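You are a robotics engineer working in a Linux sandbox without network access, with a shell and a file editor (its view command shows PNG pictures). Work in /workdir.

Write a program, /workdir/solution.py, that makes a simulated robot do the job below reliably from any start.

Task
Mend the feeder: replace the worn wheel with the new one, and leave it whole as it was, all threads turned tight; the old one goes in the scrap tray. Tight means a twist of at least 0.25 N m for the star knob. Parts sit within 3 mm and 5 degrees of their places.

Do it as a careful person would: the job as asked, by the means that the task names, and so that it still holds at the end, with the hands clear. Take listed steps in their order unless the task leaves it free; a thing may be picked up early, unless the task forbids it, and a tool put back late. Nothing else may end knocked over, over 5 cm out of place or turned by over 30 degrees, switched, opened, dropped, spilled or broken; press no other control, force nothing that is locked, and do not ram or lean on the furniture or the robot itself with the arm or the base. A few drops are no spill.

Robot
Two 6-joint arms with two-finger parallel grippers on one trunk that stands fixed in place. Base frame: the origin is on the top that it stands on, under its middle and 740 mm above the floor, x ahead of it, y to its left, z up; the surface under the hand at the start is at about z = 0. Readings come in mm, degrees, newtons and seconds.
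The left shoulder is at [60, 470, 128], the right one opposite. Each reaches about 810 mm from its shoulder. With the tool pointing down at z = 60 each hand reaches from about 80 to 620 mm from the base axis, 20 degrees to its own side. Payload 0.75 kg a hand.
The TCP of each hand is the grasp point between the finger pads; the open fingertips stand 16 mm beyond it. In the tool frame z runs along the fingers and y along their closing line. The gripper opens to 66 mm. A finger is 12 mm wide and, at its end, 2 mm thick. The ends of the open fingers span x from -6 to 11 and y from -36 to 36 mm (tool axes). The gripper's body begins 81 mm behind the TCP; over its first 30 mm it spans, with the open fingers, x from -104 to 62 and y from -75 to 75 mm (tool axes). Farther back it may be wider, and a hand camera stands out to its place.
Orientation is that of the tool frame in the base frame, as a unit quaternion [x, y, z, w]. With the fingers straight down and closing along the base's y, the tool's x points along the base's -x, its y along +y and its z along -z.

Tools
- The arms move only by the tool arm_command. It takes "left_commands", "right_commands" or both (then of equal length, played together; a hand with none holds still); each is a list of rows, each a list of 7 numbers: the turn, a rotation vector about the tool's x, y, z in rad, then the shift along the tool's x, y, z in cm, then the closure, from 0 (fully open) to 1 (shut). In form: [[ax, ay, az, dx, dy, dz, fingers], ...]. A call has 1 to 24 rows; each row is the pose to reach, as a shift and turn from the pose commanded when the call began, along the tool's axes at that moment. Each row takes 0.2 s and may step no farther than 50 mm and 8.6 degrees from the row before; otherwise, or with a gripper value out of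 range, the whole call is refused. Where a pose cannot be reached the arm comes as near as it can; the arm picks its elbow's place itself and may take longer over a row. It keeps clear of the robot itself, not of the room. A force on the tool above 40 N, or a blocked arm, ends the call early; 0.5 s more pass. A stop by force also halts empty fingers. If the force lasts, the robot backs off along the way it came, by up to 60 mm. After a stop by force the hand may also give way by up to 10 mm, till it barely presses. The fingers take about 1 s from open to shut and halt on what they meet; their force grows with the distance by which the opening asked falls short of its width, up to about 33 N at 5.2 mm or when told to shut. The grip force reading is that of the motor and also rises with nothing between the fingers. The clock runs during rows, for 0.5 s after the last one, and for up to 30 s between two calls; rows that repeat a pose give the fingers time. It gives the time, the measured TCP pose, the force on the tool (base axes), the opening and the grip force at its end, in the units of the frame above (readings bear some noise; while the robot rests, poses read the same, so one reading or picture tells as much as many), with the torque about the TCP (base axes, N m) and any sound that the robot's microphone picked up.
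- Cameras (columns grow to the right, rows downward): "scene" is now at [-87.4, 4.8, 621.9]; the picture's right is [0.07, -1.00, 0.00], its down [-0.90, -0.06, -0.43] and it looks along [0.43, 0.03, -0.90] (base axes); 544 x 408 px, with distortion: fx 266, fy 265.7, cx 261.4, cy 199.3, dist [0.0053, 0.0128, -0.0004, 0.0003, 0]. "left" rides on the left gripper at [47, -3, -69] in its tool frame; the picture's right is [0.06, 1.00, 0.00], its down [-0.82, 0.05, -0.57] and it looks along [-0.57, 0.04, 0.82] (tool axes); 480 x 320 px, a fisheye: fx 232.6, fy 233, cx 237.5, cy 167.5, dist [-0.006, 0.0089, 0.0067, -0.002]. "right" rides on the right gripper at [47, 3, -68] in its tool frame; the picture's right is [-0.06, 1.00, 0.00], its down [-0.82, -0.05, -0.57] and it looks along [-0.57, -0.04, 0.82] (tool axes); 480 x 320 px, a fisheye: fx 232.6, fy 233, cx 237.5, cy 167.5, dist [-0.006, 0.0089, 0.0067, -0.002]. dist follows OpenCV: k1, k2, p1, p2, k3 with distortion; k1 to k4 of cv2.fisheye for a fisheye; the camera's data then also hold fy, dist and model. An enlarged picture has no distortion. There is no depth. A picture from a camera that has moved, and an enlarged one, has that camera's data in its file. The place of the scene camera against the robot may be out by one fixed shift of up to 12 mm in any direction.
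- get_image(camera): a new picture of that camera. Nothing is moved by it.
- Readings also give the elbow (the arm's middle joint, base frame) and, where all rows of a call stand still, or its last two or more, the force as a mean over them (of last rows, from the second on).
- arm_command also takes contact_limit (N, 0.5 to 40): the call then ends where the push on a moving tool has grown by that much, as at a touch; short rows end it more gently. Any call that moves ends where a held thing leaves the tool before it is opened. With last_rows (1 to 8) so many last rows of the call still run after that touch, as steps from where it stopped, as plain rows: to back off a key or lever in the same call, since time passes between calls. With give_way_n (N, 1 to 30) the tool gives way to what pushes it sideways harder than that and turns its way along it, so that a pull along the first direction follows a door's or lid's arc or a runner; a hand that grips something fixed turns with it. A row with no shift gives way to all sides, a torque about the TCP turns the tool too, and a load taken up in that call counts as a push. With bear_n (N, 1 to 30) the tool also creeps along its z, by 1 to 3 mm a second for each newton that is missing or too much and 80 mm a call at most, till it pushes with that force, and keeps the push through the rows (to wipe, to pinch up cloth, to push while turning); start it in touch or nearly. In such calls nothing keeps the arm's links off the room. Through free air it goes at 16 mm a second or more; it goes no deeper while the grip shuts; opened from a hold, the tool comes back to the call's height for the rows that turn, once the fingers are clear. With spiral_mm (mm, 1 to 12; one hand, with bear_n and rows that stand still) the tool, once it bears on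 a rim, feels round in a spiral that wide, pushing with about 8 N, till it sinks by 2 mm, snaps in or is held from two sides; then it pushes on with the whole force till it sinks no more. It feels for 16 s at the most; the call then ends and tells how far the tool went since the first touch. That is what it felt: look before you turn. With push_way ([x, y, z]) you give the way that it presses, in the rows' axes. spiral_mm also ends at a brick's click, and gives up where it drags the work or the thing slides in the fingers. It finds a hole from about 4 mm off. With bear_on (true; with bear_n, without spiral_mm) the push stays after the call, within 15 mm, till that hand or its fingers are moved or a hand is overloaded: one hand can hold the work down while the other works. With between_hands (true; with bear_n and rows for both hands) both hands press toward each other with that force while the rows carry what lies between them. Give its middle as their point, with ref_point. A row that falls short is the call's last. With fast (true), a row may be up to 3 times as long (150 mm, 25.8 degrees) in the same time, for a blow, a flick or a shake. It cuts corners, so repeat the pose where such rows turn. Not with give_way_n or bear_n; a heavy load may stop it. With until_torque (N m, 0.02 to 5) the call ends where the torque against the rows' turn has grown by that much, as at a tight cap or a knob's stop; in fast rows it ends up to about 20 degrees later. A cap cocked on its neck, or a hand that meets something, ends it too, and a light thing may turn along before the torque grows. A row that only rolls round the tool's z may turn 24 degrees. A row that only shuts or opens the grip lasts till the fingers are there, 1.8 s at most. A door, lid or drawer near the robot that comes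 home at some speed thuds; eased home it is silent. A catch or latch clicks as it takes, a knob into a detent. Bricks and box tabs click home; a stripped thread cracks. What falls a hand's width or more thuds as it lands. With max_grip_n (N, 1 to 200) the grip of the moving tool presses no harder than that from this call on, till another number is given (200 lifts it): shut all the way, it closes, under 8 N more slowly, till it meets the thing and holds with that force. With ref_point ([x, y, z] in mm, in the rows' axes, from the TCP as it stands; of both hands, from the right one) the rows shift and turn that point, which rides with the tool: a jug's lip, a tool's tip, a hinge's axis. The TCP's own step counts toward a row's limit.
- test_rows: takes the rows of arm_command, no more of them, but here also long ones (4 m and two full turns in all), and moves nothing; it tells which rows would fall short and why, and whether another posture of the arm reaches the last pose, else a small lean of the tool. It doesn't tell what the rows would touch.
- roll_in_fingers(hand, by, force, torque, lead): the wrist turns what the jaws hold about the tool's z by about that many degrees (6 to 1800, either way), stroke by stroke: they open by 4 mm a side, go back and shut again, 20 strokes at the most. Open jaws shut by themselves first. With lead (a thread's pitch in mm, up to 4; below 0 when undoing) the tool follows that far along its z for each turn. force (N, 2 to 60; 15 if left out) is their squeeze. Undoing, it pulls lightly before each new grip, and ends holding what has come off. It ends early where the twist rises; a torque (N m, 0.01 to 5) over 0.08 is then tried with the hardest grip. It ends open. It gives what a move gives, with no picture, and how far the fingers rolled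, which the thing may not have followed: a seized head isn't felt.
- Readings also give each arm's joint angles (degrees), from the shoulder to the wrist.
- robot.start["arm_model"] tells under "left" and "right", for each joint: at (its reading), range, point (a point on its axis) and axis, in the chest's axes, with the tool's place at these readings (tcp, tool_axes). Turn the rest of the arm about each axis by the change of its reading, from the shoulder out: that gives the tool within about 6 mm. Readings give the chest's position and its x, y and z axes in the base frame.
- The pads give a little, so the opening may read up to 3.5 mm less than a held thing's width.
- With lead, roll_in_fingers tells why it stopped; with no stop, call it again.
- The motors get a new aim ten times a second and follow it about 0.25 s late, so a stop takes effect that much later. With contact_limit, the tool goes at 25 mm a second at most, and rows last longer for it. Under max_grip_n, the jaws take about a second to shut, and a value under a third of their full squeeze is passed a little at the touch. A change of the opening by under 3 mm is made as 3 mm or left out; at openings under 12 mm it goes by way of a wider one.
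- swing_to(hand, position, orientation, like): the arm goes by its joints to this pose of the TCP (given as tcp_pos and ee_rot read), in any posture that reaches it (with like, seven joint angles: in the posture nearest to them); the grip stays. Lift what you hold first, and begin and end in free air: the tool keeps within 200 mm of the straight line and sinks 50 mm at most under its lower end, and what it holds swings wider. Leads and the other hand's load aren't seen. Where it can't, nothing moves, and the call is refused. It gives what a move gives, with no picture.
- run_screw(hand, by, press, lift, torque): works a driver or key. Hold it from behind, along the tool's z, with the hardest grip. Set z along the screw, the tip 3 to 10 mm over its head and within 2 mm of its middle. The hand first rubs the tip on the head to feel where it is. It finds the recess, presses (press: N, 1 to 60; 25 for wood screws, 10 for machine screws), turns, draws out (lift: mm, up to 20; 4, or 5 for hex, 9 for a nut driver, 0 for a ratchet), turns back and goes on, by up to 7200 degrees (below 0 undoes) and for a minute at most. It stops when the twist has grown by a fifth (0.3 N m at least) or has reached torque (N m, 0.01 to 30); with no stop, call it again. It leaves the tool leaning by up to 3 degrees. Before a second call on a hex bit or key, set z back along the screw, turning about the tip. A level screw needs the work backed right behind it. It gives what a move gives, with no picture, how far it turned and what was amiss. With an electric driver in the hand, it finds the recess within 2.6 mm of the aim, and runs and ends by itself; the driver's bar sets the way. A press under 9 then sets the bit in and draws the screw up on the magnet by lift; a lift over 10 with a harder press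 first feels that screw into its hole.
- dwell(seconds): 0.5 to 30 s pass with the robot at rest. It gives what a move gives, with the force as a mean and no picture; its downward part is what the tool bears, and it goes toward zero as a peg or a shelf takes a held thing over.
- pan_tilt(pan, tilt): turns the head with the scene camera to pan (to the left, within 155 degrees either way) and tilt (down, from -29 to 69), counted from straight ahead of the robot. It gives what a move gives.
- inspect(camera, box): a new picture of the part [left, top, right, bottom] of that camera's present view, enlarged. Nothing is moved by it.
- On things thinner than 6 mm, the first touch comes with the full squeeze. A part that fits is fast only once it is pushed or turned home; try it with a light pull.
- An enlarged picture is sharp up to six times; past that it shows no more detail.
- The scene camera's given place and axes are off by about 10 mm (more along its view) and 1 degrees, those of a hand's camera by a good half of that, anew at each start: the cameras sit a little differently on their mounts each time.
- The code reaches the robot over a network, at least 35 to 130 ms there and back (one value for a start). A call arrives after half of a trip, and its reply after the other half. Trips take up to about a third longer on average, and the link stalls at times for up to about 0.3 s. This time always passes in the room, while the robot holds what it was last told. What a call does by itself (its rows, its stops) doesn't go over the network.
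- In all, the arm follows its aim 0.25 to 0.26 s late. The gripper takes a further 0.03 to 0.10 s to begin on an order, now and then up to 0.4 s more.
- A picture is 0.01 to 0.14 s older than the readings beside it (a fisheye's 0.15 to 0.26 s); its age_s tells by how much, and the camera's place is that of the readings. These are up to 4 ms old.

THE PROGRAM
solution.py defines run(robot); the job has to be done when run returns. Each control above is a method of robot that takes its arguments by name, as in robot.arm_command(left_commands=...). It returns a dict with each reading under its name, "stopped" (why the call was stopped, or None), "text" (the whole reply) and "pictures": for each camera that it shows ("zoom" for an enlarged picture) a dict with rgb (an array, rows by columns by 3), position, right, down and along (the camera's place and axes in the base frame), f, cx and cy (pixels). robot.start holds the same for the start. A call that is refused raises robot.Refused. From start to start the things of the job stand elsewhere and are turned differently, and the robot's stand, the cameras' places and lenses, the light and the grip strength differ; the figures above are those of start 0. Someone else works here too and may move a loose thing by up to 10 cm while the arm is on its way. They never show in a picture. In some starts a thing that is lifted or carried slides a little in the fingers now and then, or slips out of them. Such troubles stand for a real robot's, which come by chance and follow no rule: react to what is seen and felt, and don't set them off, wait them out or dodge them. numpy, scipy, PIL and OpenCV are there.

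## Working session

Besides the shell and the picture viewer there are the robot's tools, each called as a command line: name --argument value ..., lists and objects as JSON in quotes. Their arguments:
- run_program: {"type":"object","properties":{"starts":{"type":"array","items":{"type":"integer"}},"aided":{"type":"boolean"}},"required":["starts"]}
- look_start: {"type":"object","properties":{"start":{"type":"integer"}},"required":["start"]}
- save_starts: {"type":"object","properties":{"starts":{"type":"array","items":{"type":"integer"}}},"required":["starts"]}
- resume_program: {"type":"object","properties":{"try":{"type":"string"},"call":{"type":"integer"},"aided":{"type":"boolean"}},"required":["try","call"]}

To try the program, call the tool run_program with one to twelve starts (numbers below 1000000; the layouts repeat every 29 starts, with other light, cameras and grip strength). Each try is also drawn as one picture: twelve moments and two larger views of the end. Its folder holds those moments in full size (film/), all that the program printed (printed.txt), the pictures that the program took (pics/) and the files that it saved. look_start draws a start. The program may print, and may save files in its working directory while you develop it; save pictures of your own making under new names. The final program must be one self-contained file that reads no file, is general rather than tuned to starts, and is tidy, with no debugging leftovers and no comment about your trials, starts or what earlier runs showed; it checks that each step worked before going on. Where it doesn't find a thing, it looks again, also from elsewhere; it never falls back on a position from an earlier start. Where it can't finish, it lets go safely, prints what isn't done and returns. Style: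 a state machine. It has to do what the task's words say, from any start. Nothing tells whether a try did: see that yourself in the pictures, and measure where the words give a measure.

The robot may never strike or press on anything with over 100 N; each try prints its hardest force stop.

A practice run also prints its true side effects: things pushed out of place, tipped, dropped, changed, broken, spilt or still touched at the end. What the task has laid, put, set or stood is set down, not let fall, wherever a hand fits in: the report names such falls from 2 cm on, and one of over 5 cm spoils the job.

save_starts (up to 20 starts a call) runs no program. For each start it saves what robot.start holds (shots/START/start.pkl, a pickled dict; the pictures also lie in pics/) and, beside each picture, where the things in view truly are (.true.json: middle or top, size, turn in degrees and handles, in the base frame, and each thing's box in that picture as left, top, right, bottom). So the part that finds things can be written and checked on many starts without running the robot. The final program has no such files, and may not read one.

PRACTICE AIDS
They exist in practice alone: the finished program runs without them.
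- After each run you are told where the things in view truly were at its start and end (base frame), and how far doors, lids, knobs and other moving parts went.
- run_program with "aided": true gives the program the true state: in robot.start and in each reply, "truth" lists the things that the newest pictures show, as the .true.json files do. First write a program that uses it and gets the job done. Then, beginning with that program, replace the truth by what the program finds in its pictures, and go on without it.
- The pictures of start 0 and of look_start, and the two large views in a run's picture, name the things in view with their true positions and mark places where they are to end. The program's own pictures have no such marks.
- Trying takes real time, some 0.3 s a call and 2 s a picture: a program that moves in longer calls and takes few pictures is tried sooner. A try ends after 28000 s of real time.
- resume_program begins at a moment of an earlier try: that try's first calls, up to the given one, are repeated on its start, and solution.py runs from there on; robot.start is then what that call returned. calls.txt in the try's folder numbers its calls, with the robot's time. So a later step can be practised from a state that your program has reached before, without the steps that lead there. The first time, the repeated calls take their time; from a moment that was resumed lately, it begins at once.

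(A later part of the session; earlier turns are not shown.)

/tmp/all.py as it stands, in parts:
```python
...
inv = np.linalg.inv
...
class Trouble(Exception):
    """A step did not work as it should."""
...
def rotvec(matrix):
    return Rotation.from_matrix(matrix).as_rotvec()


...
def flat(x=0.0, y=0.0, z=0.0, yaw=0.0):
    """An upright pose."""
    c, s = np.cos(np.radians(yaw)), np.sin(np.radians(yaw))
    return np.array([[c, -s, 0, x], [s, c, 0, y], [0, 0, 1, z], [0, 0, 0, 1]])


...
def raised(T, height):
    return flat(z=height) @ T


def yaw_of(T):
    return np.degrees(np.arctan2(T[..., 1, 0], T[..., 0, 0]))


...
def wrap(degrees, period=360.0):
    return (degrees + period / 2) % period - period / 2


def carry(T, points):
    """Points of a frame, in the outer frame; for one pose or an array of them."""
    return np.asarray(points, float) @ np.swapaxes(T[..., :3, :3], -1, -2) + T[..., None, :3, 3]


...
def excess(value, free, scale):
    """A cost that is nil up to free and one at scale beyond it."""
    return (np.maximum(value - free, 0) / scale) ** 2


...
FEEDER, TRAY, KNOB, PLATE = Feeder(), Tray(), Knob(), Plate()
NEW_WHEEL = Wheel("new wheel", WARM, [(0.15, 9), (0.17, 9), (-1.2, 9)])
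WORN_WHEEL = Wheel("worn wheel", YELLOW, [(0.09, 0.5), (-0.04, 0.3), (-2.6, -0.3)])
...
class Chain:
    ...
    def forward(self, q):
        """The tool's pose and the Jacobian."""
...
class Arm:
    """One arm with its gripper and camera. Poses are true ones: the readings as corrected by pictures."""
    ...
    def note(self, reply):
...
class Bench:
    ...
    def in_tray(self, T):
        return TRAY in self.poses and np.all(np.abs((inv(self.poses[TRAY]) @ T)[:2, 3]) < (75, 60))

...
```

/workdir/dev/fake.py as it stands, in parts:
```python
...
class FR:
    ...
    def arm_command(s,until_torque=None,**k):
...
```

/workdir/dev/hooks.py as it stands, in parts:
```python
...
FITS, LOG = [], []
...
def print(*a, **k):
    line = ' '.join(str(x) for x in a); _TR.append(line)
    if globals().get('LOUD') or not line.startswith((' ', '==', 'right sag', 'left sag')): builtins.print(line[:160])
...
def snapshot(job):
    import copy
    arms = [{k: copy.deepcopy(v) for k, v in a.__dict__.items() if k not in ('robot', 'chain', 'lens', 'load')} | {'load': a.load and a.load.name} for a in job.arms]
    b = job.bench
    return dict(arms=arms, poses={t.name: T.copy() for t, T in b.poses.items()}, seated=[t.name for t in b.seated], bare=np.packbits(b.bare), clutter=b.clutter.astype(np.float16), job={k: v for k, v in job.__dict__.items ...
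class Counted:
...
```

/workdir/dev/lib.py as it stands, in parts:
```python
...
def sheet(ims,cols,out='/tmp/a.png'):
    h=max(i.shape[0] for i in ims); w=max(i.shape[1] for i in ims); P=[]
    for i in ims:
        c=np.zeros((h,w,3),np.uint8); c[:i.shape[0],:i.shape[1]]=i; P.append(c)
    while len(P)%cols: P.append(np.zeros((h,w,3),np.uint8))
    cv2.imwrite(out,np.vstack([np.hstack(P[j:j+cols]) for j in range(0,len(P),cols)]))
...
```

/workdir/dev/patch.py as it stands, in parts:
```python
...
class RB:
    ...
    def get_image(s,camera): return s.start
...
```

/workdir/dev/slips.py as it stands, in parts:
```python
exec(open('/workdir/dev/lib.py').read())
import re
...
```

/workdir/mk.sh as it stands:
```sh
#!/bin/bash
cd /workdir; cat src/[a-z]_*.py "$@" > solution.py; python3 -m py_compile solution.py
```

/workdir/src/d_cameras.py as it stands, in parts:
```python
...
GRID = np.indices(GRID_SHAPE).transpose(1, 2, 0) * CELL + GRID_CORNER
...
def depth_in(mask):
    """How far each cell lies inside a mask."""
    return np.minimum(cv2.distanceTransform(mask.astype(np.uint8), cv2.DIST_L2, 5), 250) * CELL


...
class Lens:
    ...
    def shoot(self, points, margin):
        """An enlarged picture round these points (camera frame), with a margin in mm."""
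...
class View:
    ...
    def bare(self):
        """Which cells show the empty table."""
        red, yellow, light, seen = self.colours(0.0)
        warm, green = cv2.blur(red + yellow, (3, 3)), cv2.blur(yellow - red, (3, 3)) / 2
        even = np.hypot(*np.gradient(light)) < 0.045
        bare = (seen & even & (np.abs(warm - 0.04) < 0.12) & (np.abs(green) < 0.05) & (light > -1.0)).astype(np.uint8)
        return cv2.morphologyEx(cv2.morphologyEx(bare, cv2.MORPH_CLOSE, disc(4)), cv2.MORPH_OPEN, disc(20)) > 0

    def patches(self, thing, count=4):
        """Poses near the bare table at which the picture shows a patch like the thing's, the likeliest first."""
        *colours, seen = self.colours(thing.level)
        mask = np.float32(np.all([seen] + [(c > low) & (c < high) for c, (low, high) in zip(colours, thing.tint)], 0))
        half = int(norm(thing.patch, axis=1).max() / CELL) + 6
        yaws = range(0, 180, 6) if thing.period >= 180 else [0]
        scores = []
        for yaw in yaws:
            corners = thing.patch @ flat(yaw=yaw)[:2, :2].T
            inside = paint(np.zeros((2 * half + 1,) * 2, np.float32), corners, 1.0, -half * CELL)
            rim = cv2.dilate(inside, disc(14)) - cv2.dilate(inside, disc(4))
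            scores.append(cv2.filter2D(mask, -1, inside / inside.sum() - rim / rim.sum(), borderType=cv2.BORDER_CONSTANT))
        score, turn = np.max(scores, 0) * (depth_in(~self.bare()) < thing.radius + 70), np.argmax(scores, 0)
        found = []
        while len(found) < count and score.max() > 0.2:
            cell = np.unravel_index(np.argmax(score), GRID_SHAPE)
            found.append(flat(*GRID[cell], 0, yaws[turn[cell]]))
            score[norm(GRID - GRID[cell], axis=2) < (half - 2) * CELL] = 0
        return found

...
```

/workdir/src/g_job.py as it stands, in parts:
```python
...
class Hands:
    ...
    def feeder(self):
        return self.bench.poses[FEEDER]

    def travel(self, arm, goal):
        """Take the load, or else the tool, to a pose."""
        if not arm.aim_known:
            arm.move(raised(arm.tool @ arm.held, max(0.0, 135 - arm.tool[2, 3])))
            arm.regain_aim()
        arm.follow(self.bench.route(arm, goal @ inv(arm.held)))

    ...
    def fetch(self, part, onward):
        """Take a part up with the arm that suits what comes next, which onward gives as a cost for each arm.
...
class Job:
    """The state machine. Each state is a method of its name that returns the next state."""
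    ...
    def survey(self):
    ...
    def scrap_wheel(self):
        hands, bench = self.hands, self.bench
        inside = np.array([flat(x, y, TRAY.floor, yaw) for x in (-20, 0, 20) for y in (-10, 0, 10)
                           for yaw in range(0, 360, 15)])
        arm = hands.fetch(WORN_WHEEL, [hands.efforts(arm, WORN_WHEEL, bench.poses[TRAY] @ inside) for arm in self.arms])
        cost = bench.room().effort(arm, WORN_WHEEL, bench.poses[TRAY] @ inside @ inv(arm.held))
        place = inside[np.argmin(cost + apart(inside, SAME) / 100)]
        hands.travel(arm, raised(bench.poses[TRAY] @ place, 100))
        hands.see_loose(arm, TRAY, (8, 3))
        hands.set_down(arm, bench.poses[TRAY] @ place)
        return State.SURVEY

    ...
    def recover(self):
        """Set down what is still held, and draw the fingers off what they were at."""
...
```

View /tmp/a.png

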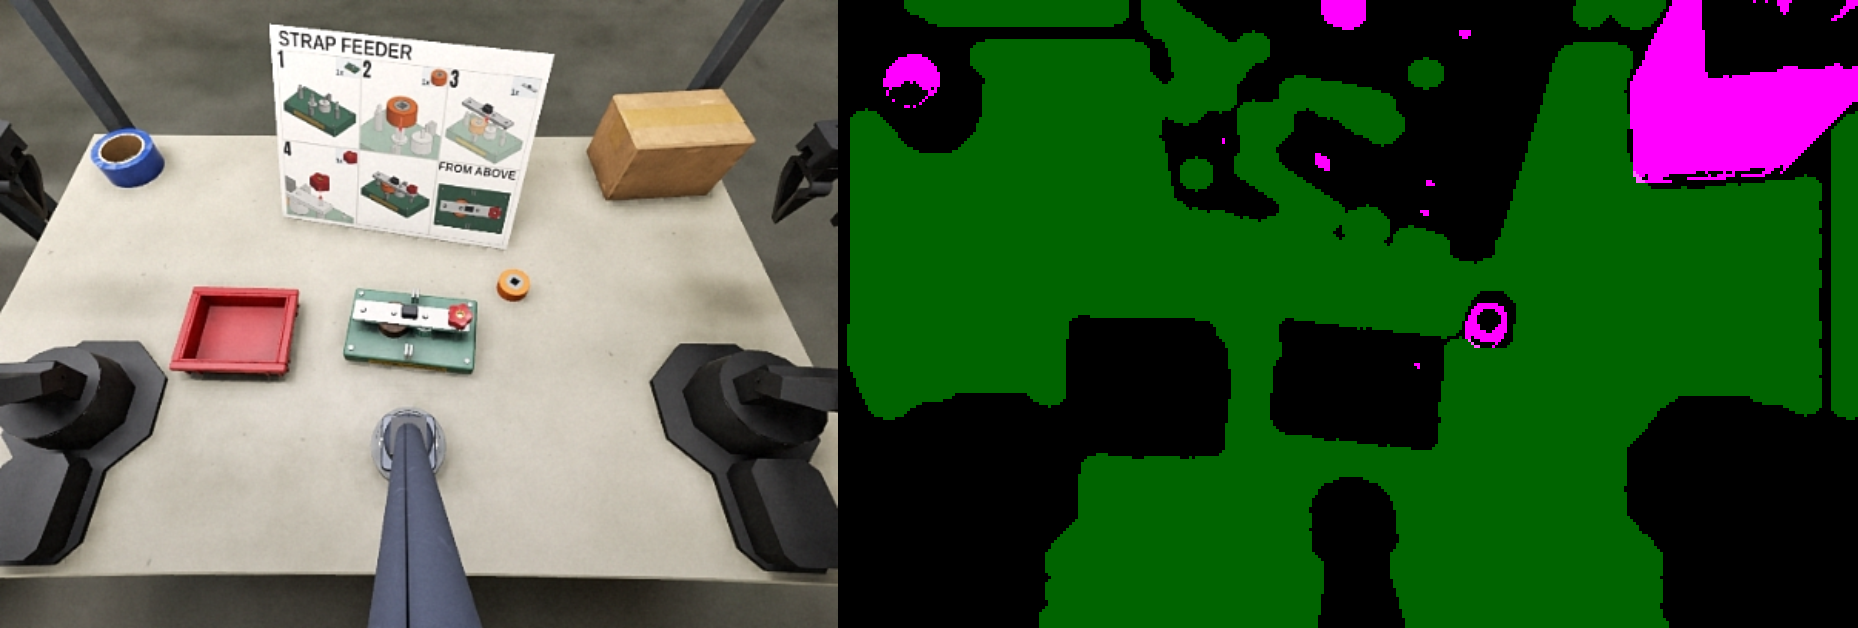

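```bash
cd /workdir && python3 - <<'E'
p='src/d_cameras.py'; s=open(p).read()
s=s.replace('''    def patches(self, thing, count=4):
        """Poses near the bare table at which the picture shows a patch like the thing's, the likeliest first."""''','''    def patches(self, thing, count=6):
        """Poses in the arms' reach at which the picture shows a patch like the thing's, the likeliest first."""''')
s=s.replace('''        score, turn = np.max(scores, 0) * (depth_in(~self.bare()) < thing.radius + 70), np.argmax(scores, 0)
''','''        near = (depth_in(~self.bare()) < thing.radius + 70) / (1 + excess(GRID[..., 0], 420, 140))
        score, turn = np.max(scores, 0) * near, np.argmax(scores, 0)
''')
open(p,'w').write(s)
p='src/g_job.py'; s=open(p).read()
s=s.replace("hands.travel(arm, raised(bench.poses[TRAY] @ place, 100))","hands.travel(arm, raised(bench.poses[TRAY] @ place, 80))")
open(p,'w').write(s)
E
cat > dev/x_drop.py <<'E'

# ======== drop experiment (practice only)
DROP = {'at': None}
_follow = Arm.follow
def follow(self, poses):
    if DROP['at'] is None or not self.load or len(poses) < 4: return _follow(self, poses)
    k = int(np.clip(DROP['at'] * len(poses), 1, len(poses) - 1)); DROP['at'] = None
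    old = self.play
    def play(aims, **o):
        aims = aims[:min(k + 3, len(aims))]; first = max(0, len(aims) - 20)
        if first: old(aims[:first])
        aims = aims[first:]; steps = inv(self.aim) @ aims
        c = np.full(len(steps), 1.0); c[max(0, len(aims) - 3):] = 1 - min(66, self.load.width + 5) / 66
        rows = np.c_[rotvec(steps[:, :3, :3]), steps[:, :3, 3] / 10, c]
        reply = self.robot.arm_command(**{self.side + "_commands": rows.tolist()}); self.note(reply); self.closure = c[-1]
        self.aim = self.aim @ steps[-1]
        if reply['stopped']: self.aim, self.aim_known = self.chain.forward(self.q + self.sag)[0], False
    self.play = play
    try: _follow(self, poses)
    finally: del self.play
    print('DROP', self.load.name, 'from', (poses[k] @ self.held)[:3, 3].round())
    raise Trouble('dropped')
Arm.follow = follow
def run(robot):
    global T0; T0 = time.time()
    job = Job(Counted(robot)); hands, bench = job.hands, job.bench
    rng = np.random.default_rng(int(abs(robot.start['left_tcp_pos'][0] * 1000)))
    shots = []
    try:
        for s in ('clear_view', 'survey', 'undo_knob', 'survey', 'lift_plate', 'survey'): getattr(job, s)()
        lost = set()
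        for k in range(14):
            left = [p for p in (KNOB, PLATE, NEW_WHEEL, WORN_WHEEL) if p not in lost]
            if not left: break
            part = left[k % len(left)]
            try:
                arm = hands.fetch(part, [0, 0])
                goal = bench.poses[TRAY] @ flat(z=84) if part is WORN_WHEEL and not bench.in_tray(arm.tool) else hands.feeder @ raised(part.seat, part.entry + 16)
                if part is not PLATE: goal = flat(*goal[:3, 3], yaw_of(arm.tool @ arm.held))
                elif abs(wrap(yaw_of(goal) - yaw_of(arm.tool @ arm.held))) > 90: goal = goal @ flat(yaw=180)
                DROP['at'] = rng.uniform(0.35, 0.95); hands.travel(arm, goal)
            except Trouble as t:
                if 'dropped' not in str(t): print('trouble', t)
            DROP['at'] = None
            job.recover(); [a.setbacks.clear() for a in job.arms]; job.survey()
            r = job.robot.get_image(camera='scene'); t = [t for t in r['truth'] if t['name'] == part.name]
            ok = part in bench.poses
            print('  ->' if ok else 'FALLEN', part.name, t and t[0].get('centre'), t and t[0].get('size'))
            if not ok:
                lost.add(part)
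                if t:
                    c = np.array(t[0]['centre']) + np.r_[(hands.feeder[:2, 3] - [x for x in r['truth'] if x['name'] == 'strap feeder'][0]['centre'][:2]), 0]
                    sh = job.scene.shoot(carry(inv(job.outlook), c + np.array([[part.radius, part.radius, 0], [-part.radius, -part.radius, 0]])), 20)
                    shots.append(dict(name=part.name, raw=sh.raw, f=sh.f, centre=sh.centre, camera=job.outlook, c=c, whole=r['pictures']['scene'], snap=snapshot(job), truth=t[0]))
    except Exception: print(traceback.format_exc()[-150:])
    finally:
        pickle.dump(shots, open('shots.pkl', 'wb')); open('trace.txt', 'w').write('\n'.join(_TR)); pickle.dump(FITS, open('fits.pkl', 'wb'))
E
./mk.sh dev/hooks.py dev/x_drop.py; cat shots/3/pics/000_scene.true.json | head -c 900
```

```text
{"time_s": 0.0, "things": [{"name": "strap feeder", "centre": [180.0, -68.0, 42.0], "size": [200.0, 120.0, 83.0], "yaw": -68.0, "tilt": 0, "foot_top_z": [0.0, 84.0], "box": [228, 169, 304, 232]}, {"name": "new wheel", "centre": [137.0, -321.0, 12.0], "size": [52.0, 52.0, 24.0], "yaw": 84.0, "tilt": 0, "foot_top_z": [0.0, 24.0], "box": [339, 191, 359, 210]}, {"name": "bridge plate", "centre": [180.0, -66.0, 73.0], "size": [172.0, 32.0, 26.0], "yaw": -68.0, "tilt": 0, "foot_top_z": [60.0, 86.0], "box": [237, 179, 294, 211]}, {"name": "star knob", "centre": [206.0, -131.0, 77.0], "size": [38.0, 38.0, 20.0], "yaw": -68.0, "tilt": 0, "foot_top_z": [67.0, 87.0], "box": [280, 172, 293, 186]}, {"name": "worn wheel", "centre": [170.0, -42.0, 46.0], "size": [52.0, 52.0, 24.0], "yaw": -68.0, "tilt": 0, "foot_top_z": [34.0, 58.0], "box": [250, 190, 267, 209]}, {"name": "scrap tray", "top": [181.0, 2
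```

run_program --starts '[0,1,2,3,6,9]' --aided true

```text
start 0: the program ran to its end; ended at 790 s after 764 calls; force stops 0; side effects: none; picture: runs/021_start0/film.png
truly, at the start (base frame, mm): strap feeder middle [180.0, -6.0, 42.0], turned -97.0 degrees; new wheel middle [267.0, -178.0, 12.0], turned -40.0 degrees; bridge plate middle [181.0, -4.0, 73.0], turned -97.0 degrees; star knob middle [172.0, -74.0, 77.0], turned -97.0 degrees; worn wheel middle [184.0, 22.0, 46.0], turned -97.0 degrees; scrap tray top [174.0, 264.0, 4.0], turned -91.0 degrees; leaflet middle [478.0, 13.0, 133.0], turned -100.0 degrees; scrap tray middle [174.0, 264.0, 20.0], turned -91.0 degrees
truly, at the end (base frame, mm): strap feeder middle [180.0, -6.0, 42.0], turned -97.0 degrees; new wheel middle [253.0, -60.0, 26.0], turned -100.0 degrees; bridge plate middle [207.0, -121.0, 41.0], turned 70.0 degrees; star knob middle [154.0, -120.0, 18.0], turned -10.0 degrees; worn wheel middle [121.0, 139.0, 26.0], turned -171.0 degrees; scrap tray top [174.0, 265.0, 4.0], turned -91.0 degrees; scrap tray middle [174.0, 265.0, 20.0], turned -91.0 degrees; supplies carton middle [540.0, -475.0, 65.0], turned -86.0 degrees; tape roll middle [550.0, 555.0, 24.0], turned 0.0 degrees
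DROP star knob from [ 151. -129.  101.]
FALLEN star knob [175.0, -132.0, 18.0] [38.0, 38.0, 20.0]
DROP new wheel from [207. -62. 101.]
FALLEN new wheel [248.0, -92.0, 26.0] [52.0, 52.0, 24.0]
DROP bridge plate from [ 208. -141.   59.]
DROP worn wheel from [101. 207.  83.]
DROP bridge plate from [188. -70. 101.]
DROP worn wheel from [128. 200.  58.]
FALLEN worn wheel [121.0, 139.0, 26.0] [52.0, 52.0, 24.0]
trouble the bridge plate is not where it was
trouble the bridge plate is not where it was
trouble the bridge plate is not where it was
trouble the bridge plate is not where it was
trouble the bridge plate is not where it was
trouble the bridge plate is not where it was
trouble the bridge plate is not where it was
trouble the bridge plate is not where it was

start 1: the program ran to its end; ended at 822 s after 770 calls; force stops 0; side effects: none; picture: runs/021_start1/film.png
truly, at the start (base frame, mm): strap feeder middle [346.0, -7.0, 42.0], turned -85.0 degrees; new wheel middle [237.0, -209.0, 12.0], turned -149.0 degrees; bridge plate middle [346.0, -5.0, 73.0], turned -85.0 degrees; star knob middle [353.0, -75.0, 77.0], turned -85.0 degrees; worn wheel middle [344.0, 21.0, 46.0], turned -85.0 degrees; scrap tray top [147.0, 194.0, 4.0], turned -83.0 degrees; scrap tray middle [147.0, 194.0, 20.0], turned -83.0 degrees; leaflet middle [578.0, -40.0, 133.0], turned -91.0 degrees
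truly, at the end (base frame, mm): strap feeder middle [346.0, -7.0, 42.0], turned -85.0 degrees; new wheel middle [314.0, -63.0, 56.0], turned 150.0 degrees; bridge plate middle [161.0, 39.0, 13.0], turned -116.0 degrees; star knob middle [318.0, -102.0, 40.0], turned -117.0 degrees; worn wheel middle [180.0, 89.0, 48.0], turned -80.0 degrees; scrap tray top [147.0, 197.0, 4.0], turned -83.0 degrees; scrap tray middle [147.0, 197.0, 20.0], turned -83.0 degrees; supplies carton middle [590.0, -525.0, 65.0], turned -86.0 degrees; tape roll middle [600.0, 505.0, 24.0], turned 0.0 degrees
DROP star knob from [ 343. -104.  101.]
DROP bridge plate from [243. -78.  75.]
DROP new wheel from [332.  11.  88.]
FALLEN new wheel [318.0, -66.0, 56.0] [52.0, 52.0, 24.0]
DROP star knob from [334. -99. 105.]
DROP bridge plate from [319. -27. 101.]
FALLEN bridge plate [175.0, 35.0, 13.0] [172.0, 32.0, 26.0]
DROP worn wheel from [177.  16.  81.]
DROP star knob from [ 318. -138.   80.]
DROP worn wheel from [161. 121.  58.]
DROP star knob from [324. -95. 101.]
trouble the worn wheel is not where it was
trouble the star knob is not where it was
FALLEN star knob [318.0, -102.0, 40.0] [38.0, 38.0, 20.0]
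trouble the worn wheel is not where it was
trouble the worn wheel is not where it was
trouble the worn wheel is not where it was

start 2: the program ran to its end; ended at 783 s after 767 calls; force stops 0; side effects: none; picture: runs/021_start2/film.png
truly, at the start (base frame, mm): strap feeder middle [229.0, -100.0, 42.0], turned -94.0 degrees; new wheel middle [188.0, -271.0, 12.0], turned -33.0 degrees; bridge plate middle [230.0, -98.0, 73.0], turned -94.0 degrees; star knob middle [224.0, -168.0, 77.0], turned -94.0 degrees; worn wheel middle [232.0, -72.0, 46.0], turned -94.0 degrees; scrap tray top [213.0, 149.0, 4.0], turned -88.0 degrees; tape roll middle [550.0, 455.0, 24.0], turned 0.0 degrees; supplies carton middle [540.0, -575.0, 65.0], turned -86.0 degrees; leaflet middle [437.0, -110.0, 133.0], turned -92.0 degrees
truly, at the end (base frame, mm): strap feeder middle [229.0, -100.0, 42.0], turned -94.0 degrees; new wheel middle [197.0, -60.0, 56.0], turned -15.0 degrees; bridge plate middle [272.0, -121.0, 44.0], turned 93.0 degrees; star knob middle [79.0, -271.0, 18.0], turned 85.0 degrees; worn wheel middle [164.0, 87.0, 52.0], turned -89.0 degrees; scrap tray top [213.0, 149.0, 4.0], turned -88.0 degrees; tape roll middle [550.0, 455.0, 24.0], turned 0.0 degrees; supplies carton middle [540.0, -575.0, 65.0], turned -86.0 degrees; scrap tray middle [213.0, 149.0, 20.0], turned -88.0 degrees
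DROP star knob from [ 194. -182.   71.]
FALLEN star knob [79.0, -271.0, 18.0] [38.0, 38.0, 20.0]
DROP new wheel from [250. -88.  88.]
DROP worn wheel from [231. 153.  84.]
DROP bridge plate from [ 241. -262.   77.]
DROP new wheel from [ 160. -117.   69.]
trouble the worn wheel is not where it was
DROP bridge plate from [ 250. -269.  101.]
DROP new wheel from [238. -75.  88.]
FALLEN new wheel [198.0, -60.0, 56.0] [52.0, 52.0, 24.0]
DROP bridge plate from [ 248. -249.  101.]
trouble the worn wheel is not where it was
DROP bridge plate from [253. -94. 101.]
trouble the worn wheel is not where it was
DROP bridge plate from [253. -94. 101.]
FALLEN bridge plate [272.0, -121.0, 44.0] [172.0, 32.0, 26.0]
trouble the worn wheel is not where it was

start 3: the program ran to its end; ended at 451 s after 459 calls; force stops 0; side effects: none; picture: runs/021_start3/film.png
truly, at the start (base frame, mm): strap feeder middle [180.0, -68.0, 42.0], turned -68.0 degrees; new wheel middle [137.0, -321.0, 12.0], turned 84.0 degrees; bridge plate middle [180.0, -66.0, 73.0], turned -68.0 degrees; star knob middle [206.0, -131.0, 77.0], turned -68.0 degrees; worn wheel middle [170.0, -42.0, 46.0], turned -68.0 degrees; scrap tray top [181.0, 214.0, 4.0], turned -118.0 degrees; leaflet middle [499.0, -109.0, 133.0], turned -81.0 degrees; scrap tray middle [181.0, 214.0, 20.0], turned -118.0 degrees; supplies carton middle [540.0, -575.0, 65.0], turned -86.0 degrees
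truly, at the end (base frame, mm): strap feeder middle [180.0, -68.0, 42.0], turned -68.0 degrees; new wheel middle [136.0, -201.0, 23.0], turned 79.0 degrees; bridge plate middle [225.0, -90.0, 43.0], turned -80.0 degrees; star knob middle [162.0, -215.0, 13.0], turned -55.0 degrees; worn wheel middle [170.0, -42.0, 46.0], turned -68.0 degrees; scrap tray top [181.0, 214.0, 4.0], turned -118.0 degrees; scrap tray middle [181.0, 214.0, 20.0], turned -118.0 degrees; supplies carton middle [540.0, -575.0, 65.0], turned -86.0 degrees; tape roll middle [550.0, 455.0, 24.0], turned 0.0 degrees
trouble the star knob is not where it was
DROP bridge plate from [178. -70.  99.]
FALLEN bridge plate [232.0, -87.0, 43.0] [172.0, 32.0, 26.0]
trouble the fingers met something beside the worn wheel
FALLEN worn wheel [170.0, -42.0, 46.0] [52.0, 52.0, 24.0]
DROP new wheel from [ 150. -183.   71.]
FALLEN new wheel [136.0, -201.0, 23.0] [52.0, 52.0, 24.0]
trouble the star knob is not where it was
FALLEN star knob [162.0, -215.0, 13.0] [38.0, 38.0, 20.0]

start 6: the program ran to its end; ended at 789 s after 668 calls; force stops 0; side effects: none; picture: runs/021_start6/film.png
truly, at the start (base frame, mm): strap feeder middle [157.0, -19.0, 42.0], turned -106.0 degrees; new wheel middle [376.0, -182.0, 12.0], turned -146.0 degrees; bridge plate middle [157.0, -17.0, 73.0], turned -106.0 degrees; star knob middle [138.0, -84.0, 77.0], turned -106.0 degrees; worn wheel middle [164.0, 8.0, 46.0], turned -106.0 degrees; scrap tray top [215.0, 290.0, 4.0], turned -88.0 degrees; leaflet middle [533.0, 92.0, 133.0], turned -84.0 degrees; scrap tray middle [215.0, 290.0, 20.0], turned -88.0 degrees
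truly, at the end (base frame, mm): strap feeder middle [157.0, -19.0, 42.0], turned -106.0 degrees; new wheel middle [191.0, -15.0, 68.0], turned -143.0 degrees; bridge plate middle [127.0, 56.0, 52.0], turned 79.0 degrees; star knob middle [145.0, -112.0, 40.0], turned -99.0 degrees; worn wheel middle [164.0, 8.0, 46.0], turned -106.0 degrees; scrap tray top [215.0, 290.0, 4.0], turned -88.0 degrees; scrap tray middle [215.0, 290.0, 20.0], turned -88.0 degrees; supplies carton middle [590.0, -475.0, 65.0], turned -86.0 degrees; tape roll middle [600.0, 555.0, 24.0], turned 0.0 degrees
DROP star knob from [ 142. -127.   77.]
DROP bridge plate from [116. 122.  75.]
DROP new wheel from [176.  18.  88.]
FALLEN new wheel [] []
DROP star knob from [149. -74. 101.]
FALLEN star knob [145.0, -112.0, 40.0] [38.0, 38.0, 20.0]
DROP bridge plate from [153.  30. 101.]
trouble the feeder is not where it was
FALLEN worn wheel [164.0, 8.0, 46.0] [52.0, 52.0, 24.0]
trouble the bridge plate is not where it was
trouble the bridge plate is not where it was
trouble the bridge plate is not where it was
trouble the bridge plate is not where it was
trouble the bridge plate is not where it was
trouble the bridge plate is not where it was
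trouble the bridge plate is not where it was
trouble the bridge plate is not where it was

start 9: the program ran to its end; ended at 823 s after 768 calls; force stops 0; side effects: none; picture: runs/021_start9/film.png
truly, at the start (base frame, mm): strap feeder middle [193.0, 51.0, 42.0], turned -122.0 degrees; new wheel middle [225.0, -154.0, 12.0], turned -57.0 degrees; bridge plate middle [194.0, 53.0, 73.0], turned -122.0 degrees; star knob middle [158.0, -7.0, 77.0], turned -122.0 degrees; worn wheel middle [208.0, 75.0, 46.0], turned -122.0 degrees; scrap tray top [273.0, 308.0, 4.0], turned -89.0 degrees; leaflet middle [491.0, -34.0, 133.0], turned -93.0 degrees; scrap tray middle [273.0, 308.0, 20.0], turned -89.0 degrees
truly, at the end (base frame, mm): strap feeder middle [193.0, 51.0, 42.0], turned -122.0 degrees; new wheel middle [235.0, -28.0, 26.0], turned -122.0 degrees; bridge plate middle [167.0, 87.0, 68.0], turned -115.0 degrees; star knob middle [135.0, -71.0, 18.0], turned 75.0 degrees; worn wheel middle [208.0, 75.0, 46.0], turned -122.0 degrees; scrap tray top [273.0, 308.0, 4.0], turned -89.0 degrees; scrap tray middle [273.0, 308.0, 20.0], turned -89.0 degrees; supplies carton middle [590.0, -475.0, 65.0], turned -86.0 degrees; tape roll middle [600.0, 555.0, 24.0], turned 0.0 degrees
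trouble the star knob is not where it was
DROP bridge plate from [176.  40. 101.]
FALLEN bridge plate [167.0, 87.0, 68.0] [172.0, 32.0, 26.0]
trouble the feeder is not where it was
FALLEN worn wheel [208.0, 75.0, 46.0] [52.0, 52.0, 24.0]
DROP new wheel from [195.  -5. 101.]
FALLEN new wheel [235.0, -28.0, 26.0] [52.0, 52.0, 24.0]
DROP star knob from [139. -17. 101.]
DROP star knob from [129. -63. 101.]
DROP star knob from [128. -96.  49.]
DROP star knob from [139. -17. 101.]
DROP star knob from [140. -39. 101.]
DROP star knob from [115. -73.  80.]
DROP star knob from [139. -17.  99.]
DROP star knob from [118. -43. 101.]
DROP star knob from [139. -17.  99.]
FALLEN star knob [135.0, -71.0, 18.0] [38.0, 38.0, 20.0]
```

```bash
cd /workdir && python3 - <<'E'
exec(open('/workdir/dev/lib.py').read())
ims=[]
for d in sorted(glob.glob('/workdir/runs/021_start*')):
    for k,s in enumerate(pickle.load(open(d+'/shots.pkl','rb'))):
        im=cv2.resize(s['raw'][...,::-1],(400,300),interpolation=cv2.INTER_AREA).copy(); t=s['truth']
        cv2.putText(im,f"{d[-1]}.{k} {s['name']} tilt {t['tilt']} z {t['foot_top_z']}",(4,16),0,0.45,(0,0,0),3);cv2.putText(im,f"{d[-1]}.{k} {s['name']} tilt {t['tilt']} z {t['foot_top_z']}",(4,16),0,0.45,(0,255,255),1); ims.append(im)
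sheet(ims,5)
E
```

```text
(no output)
```

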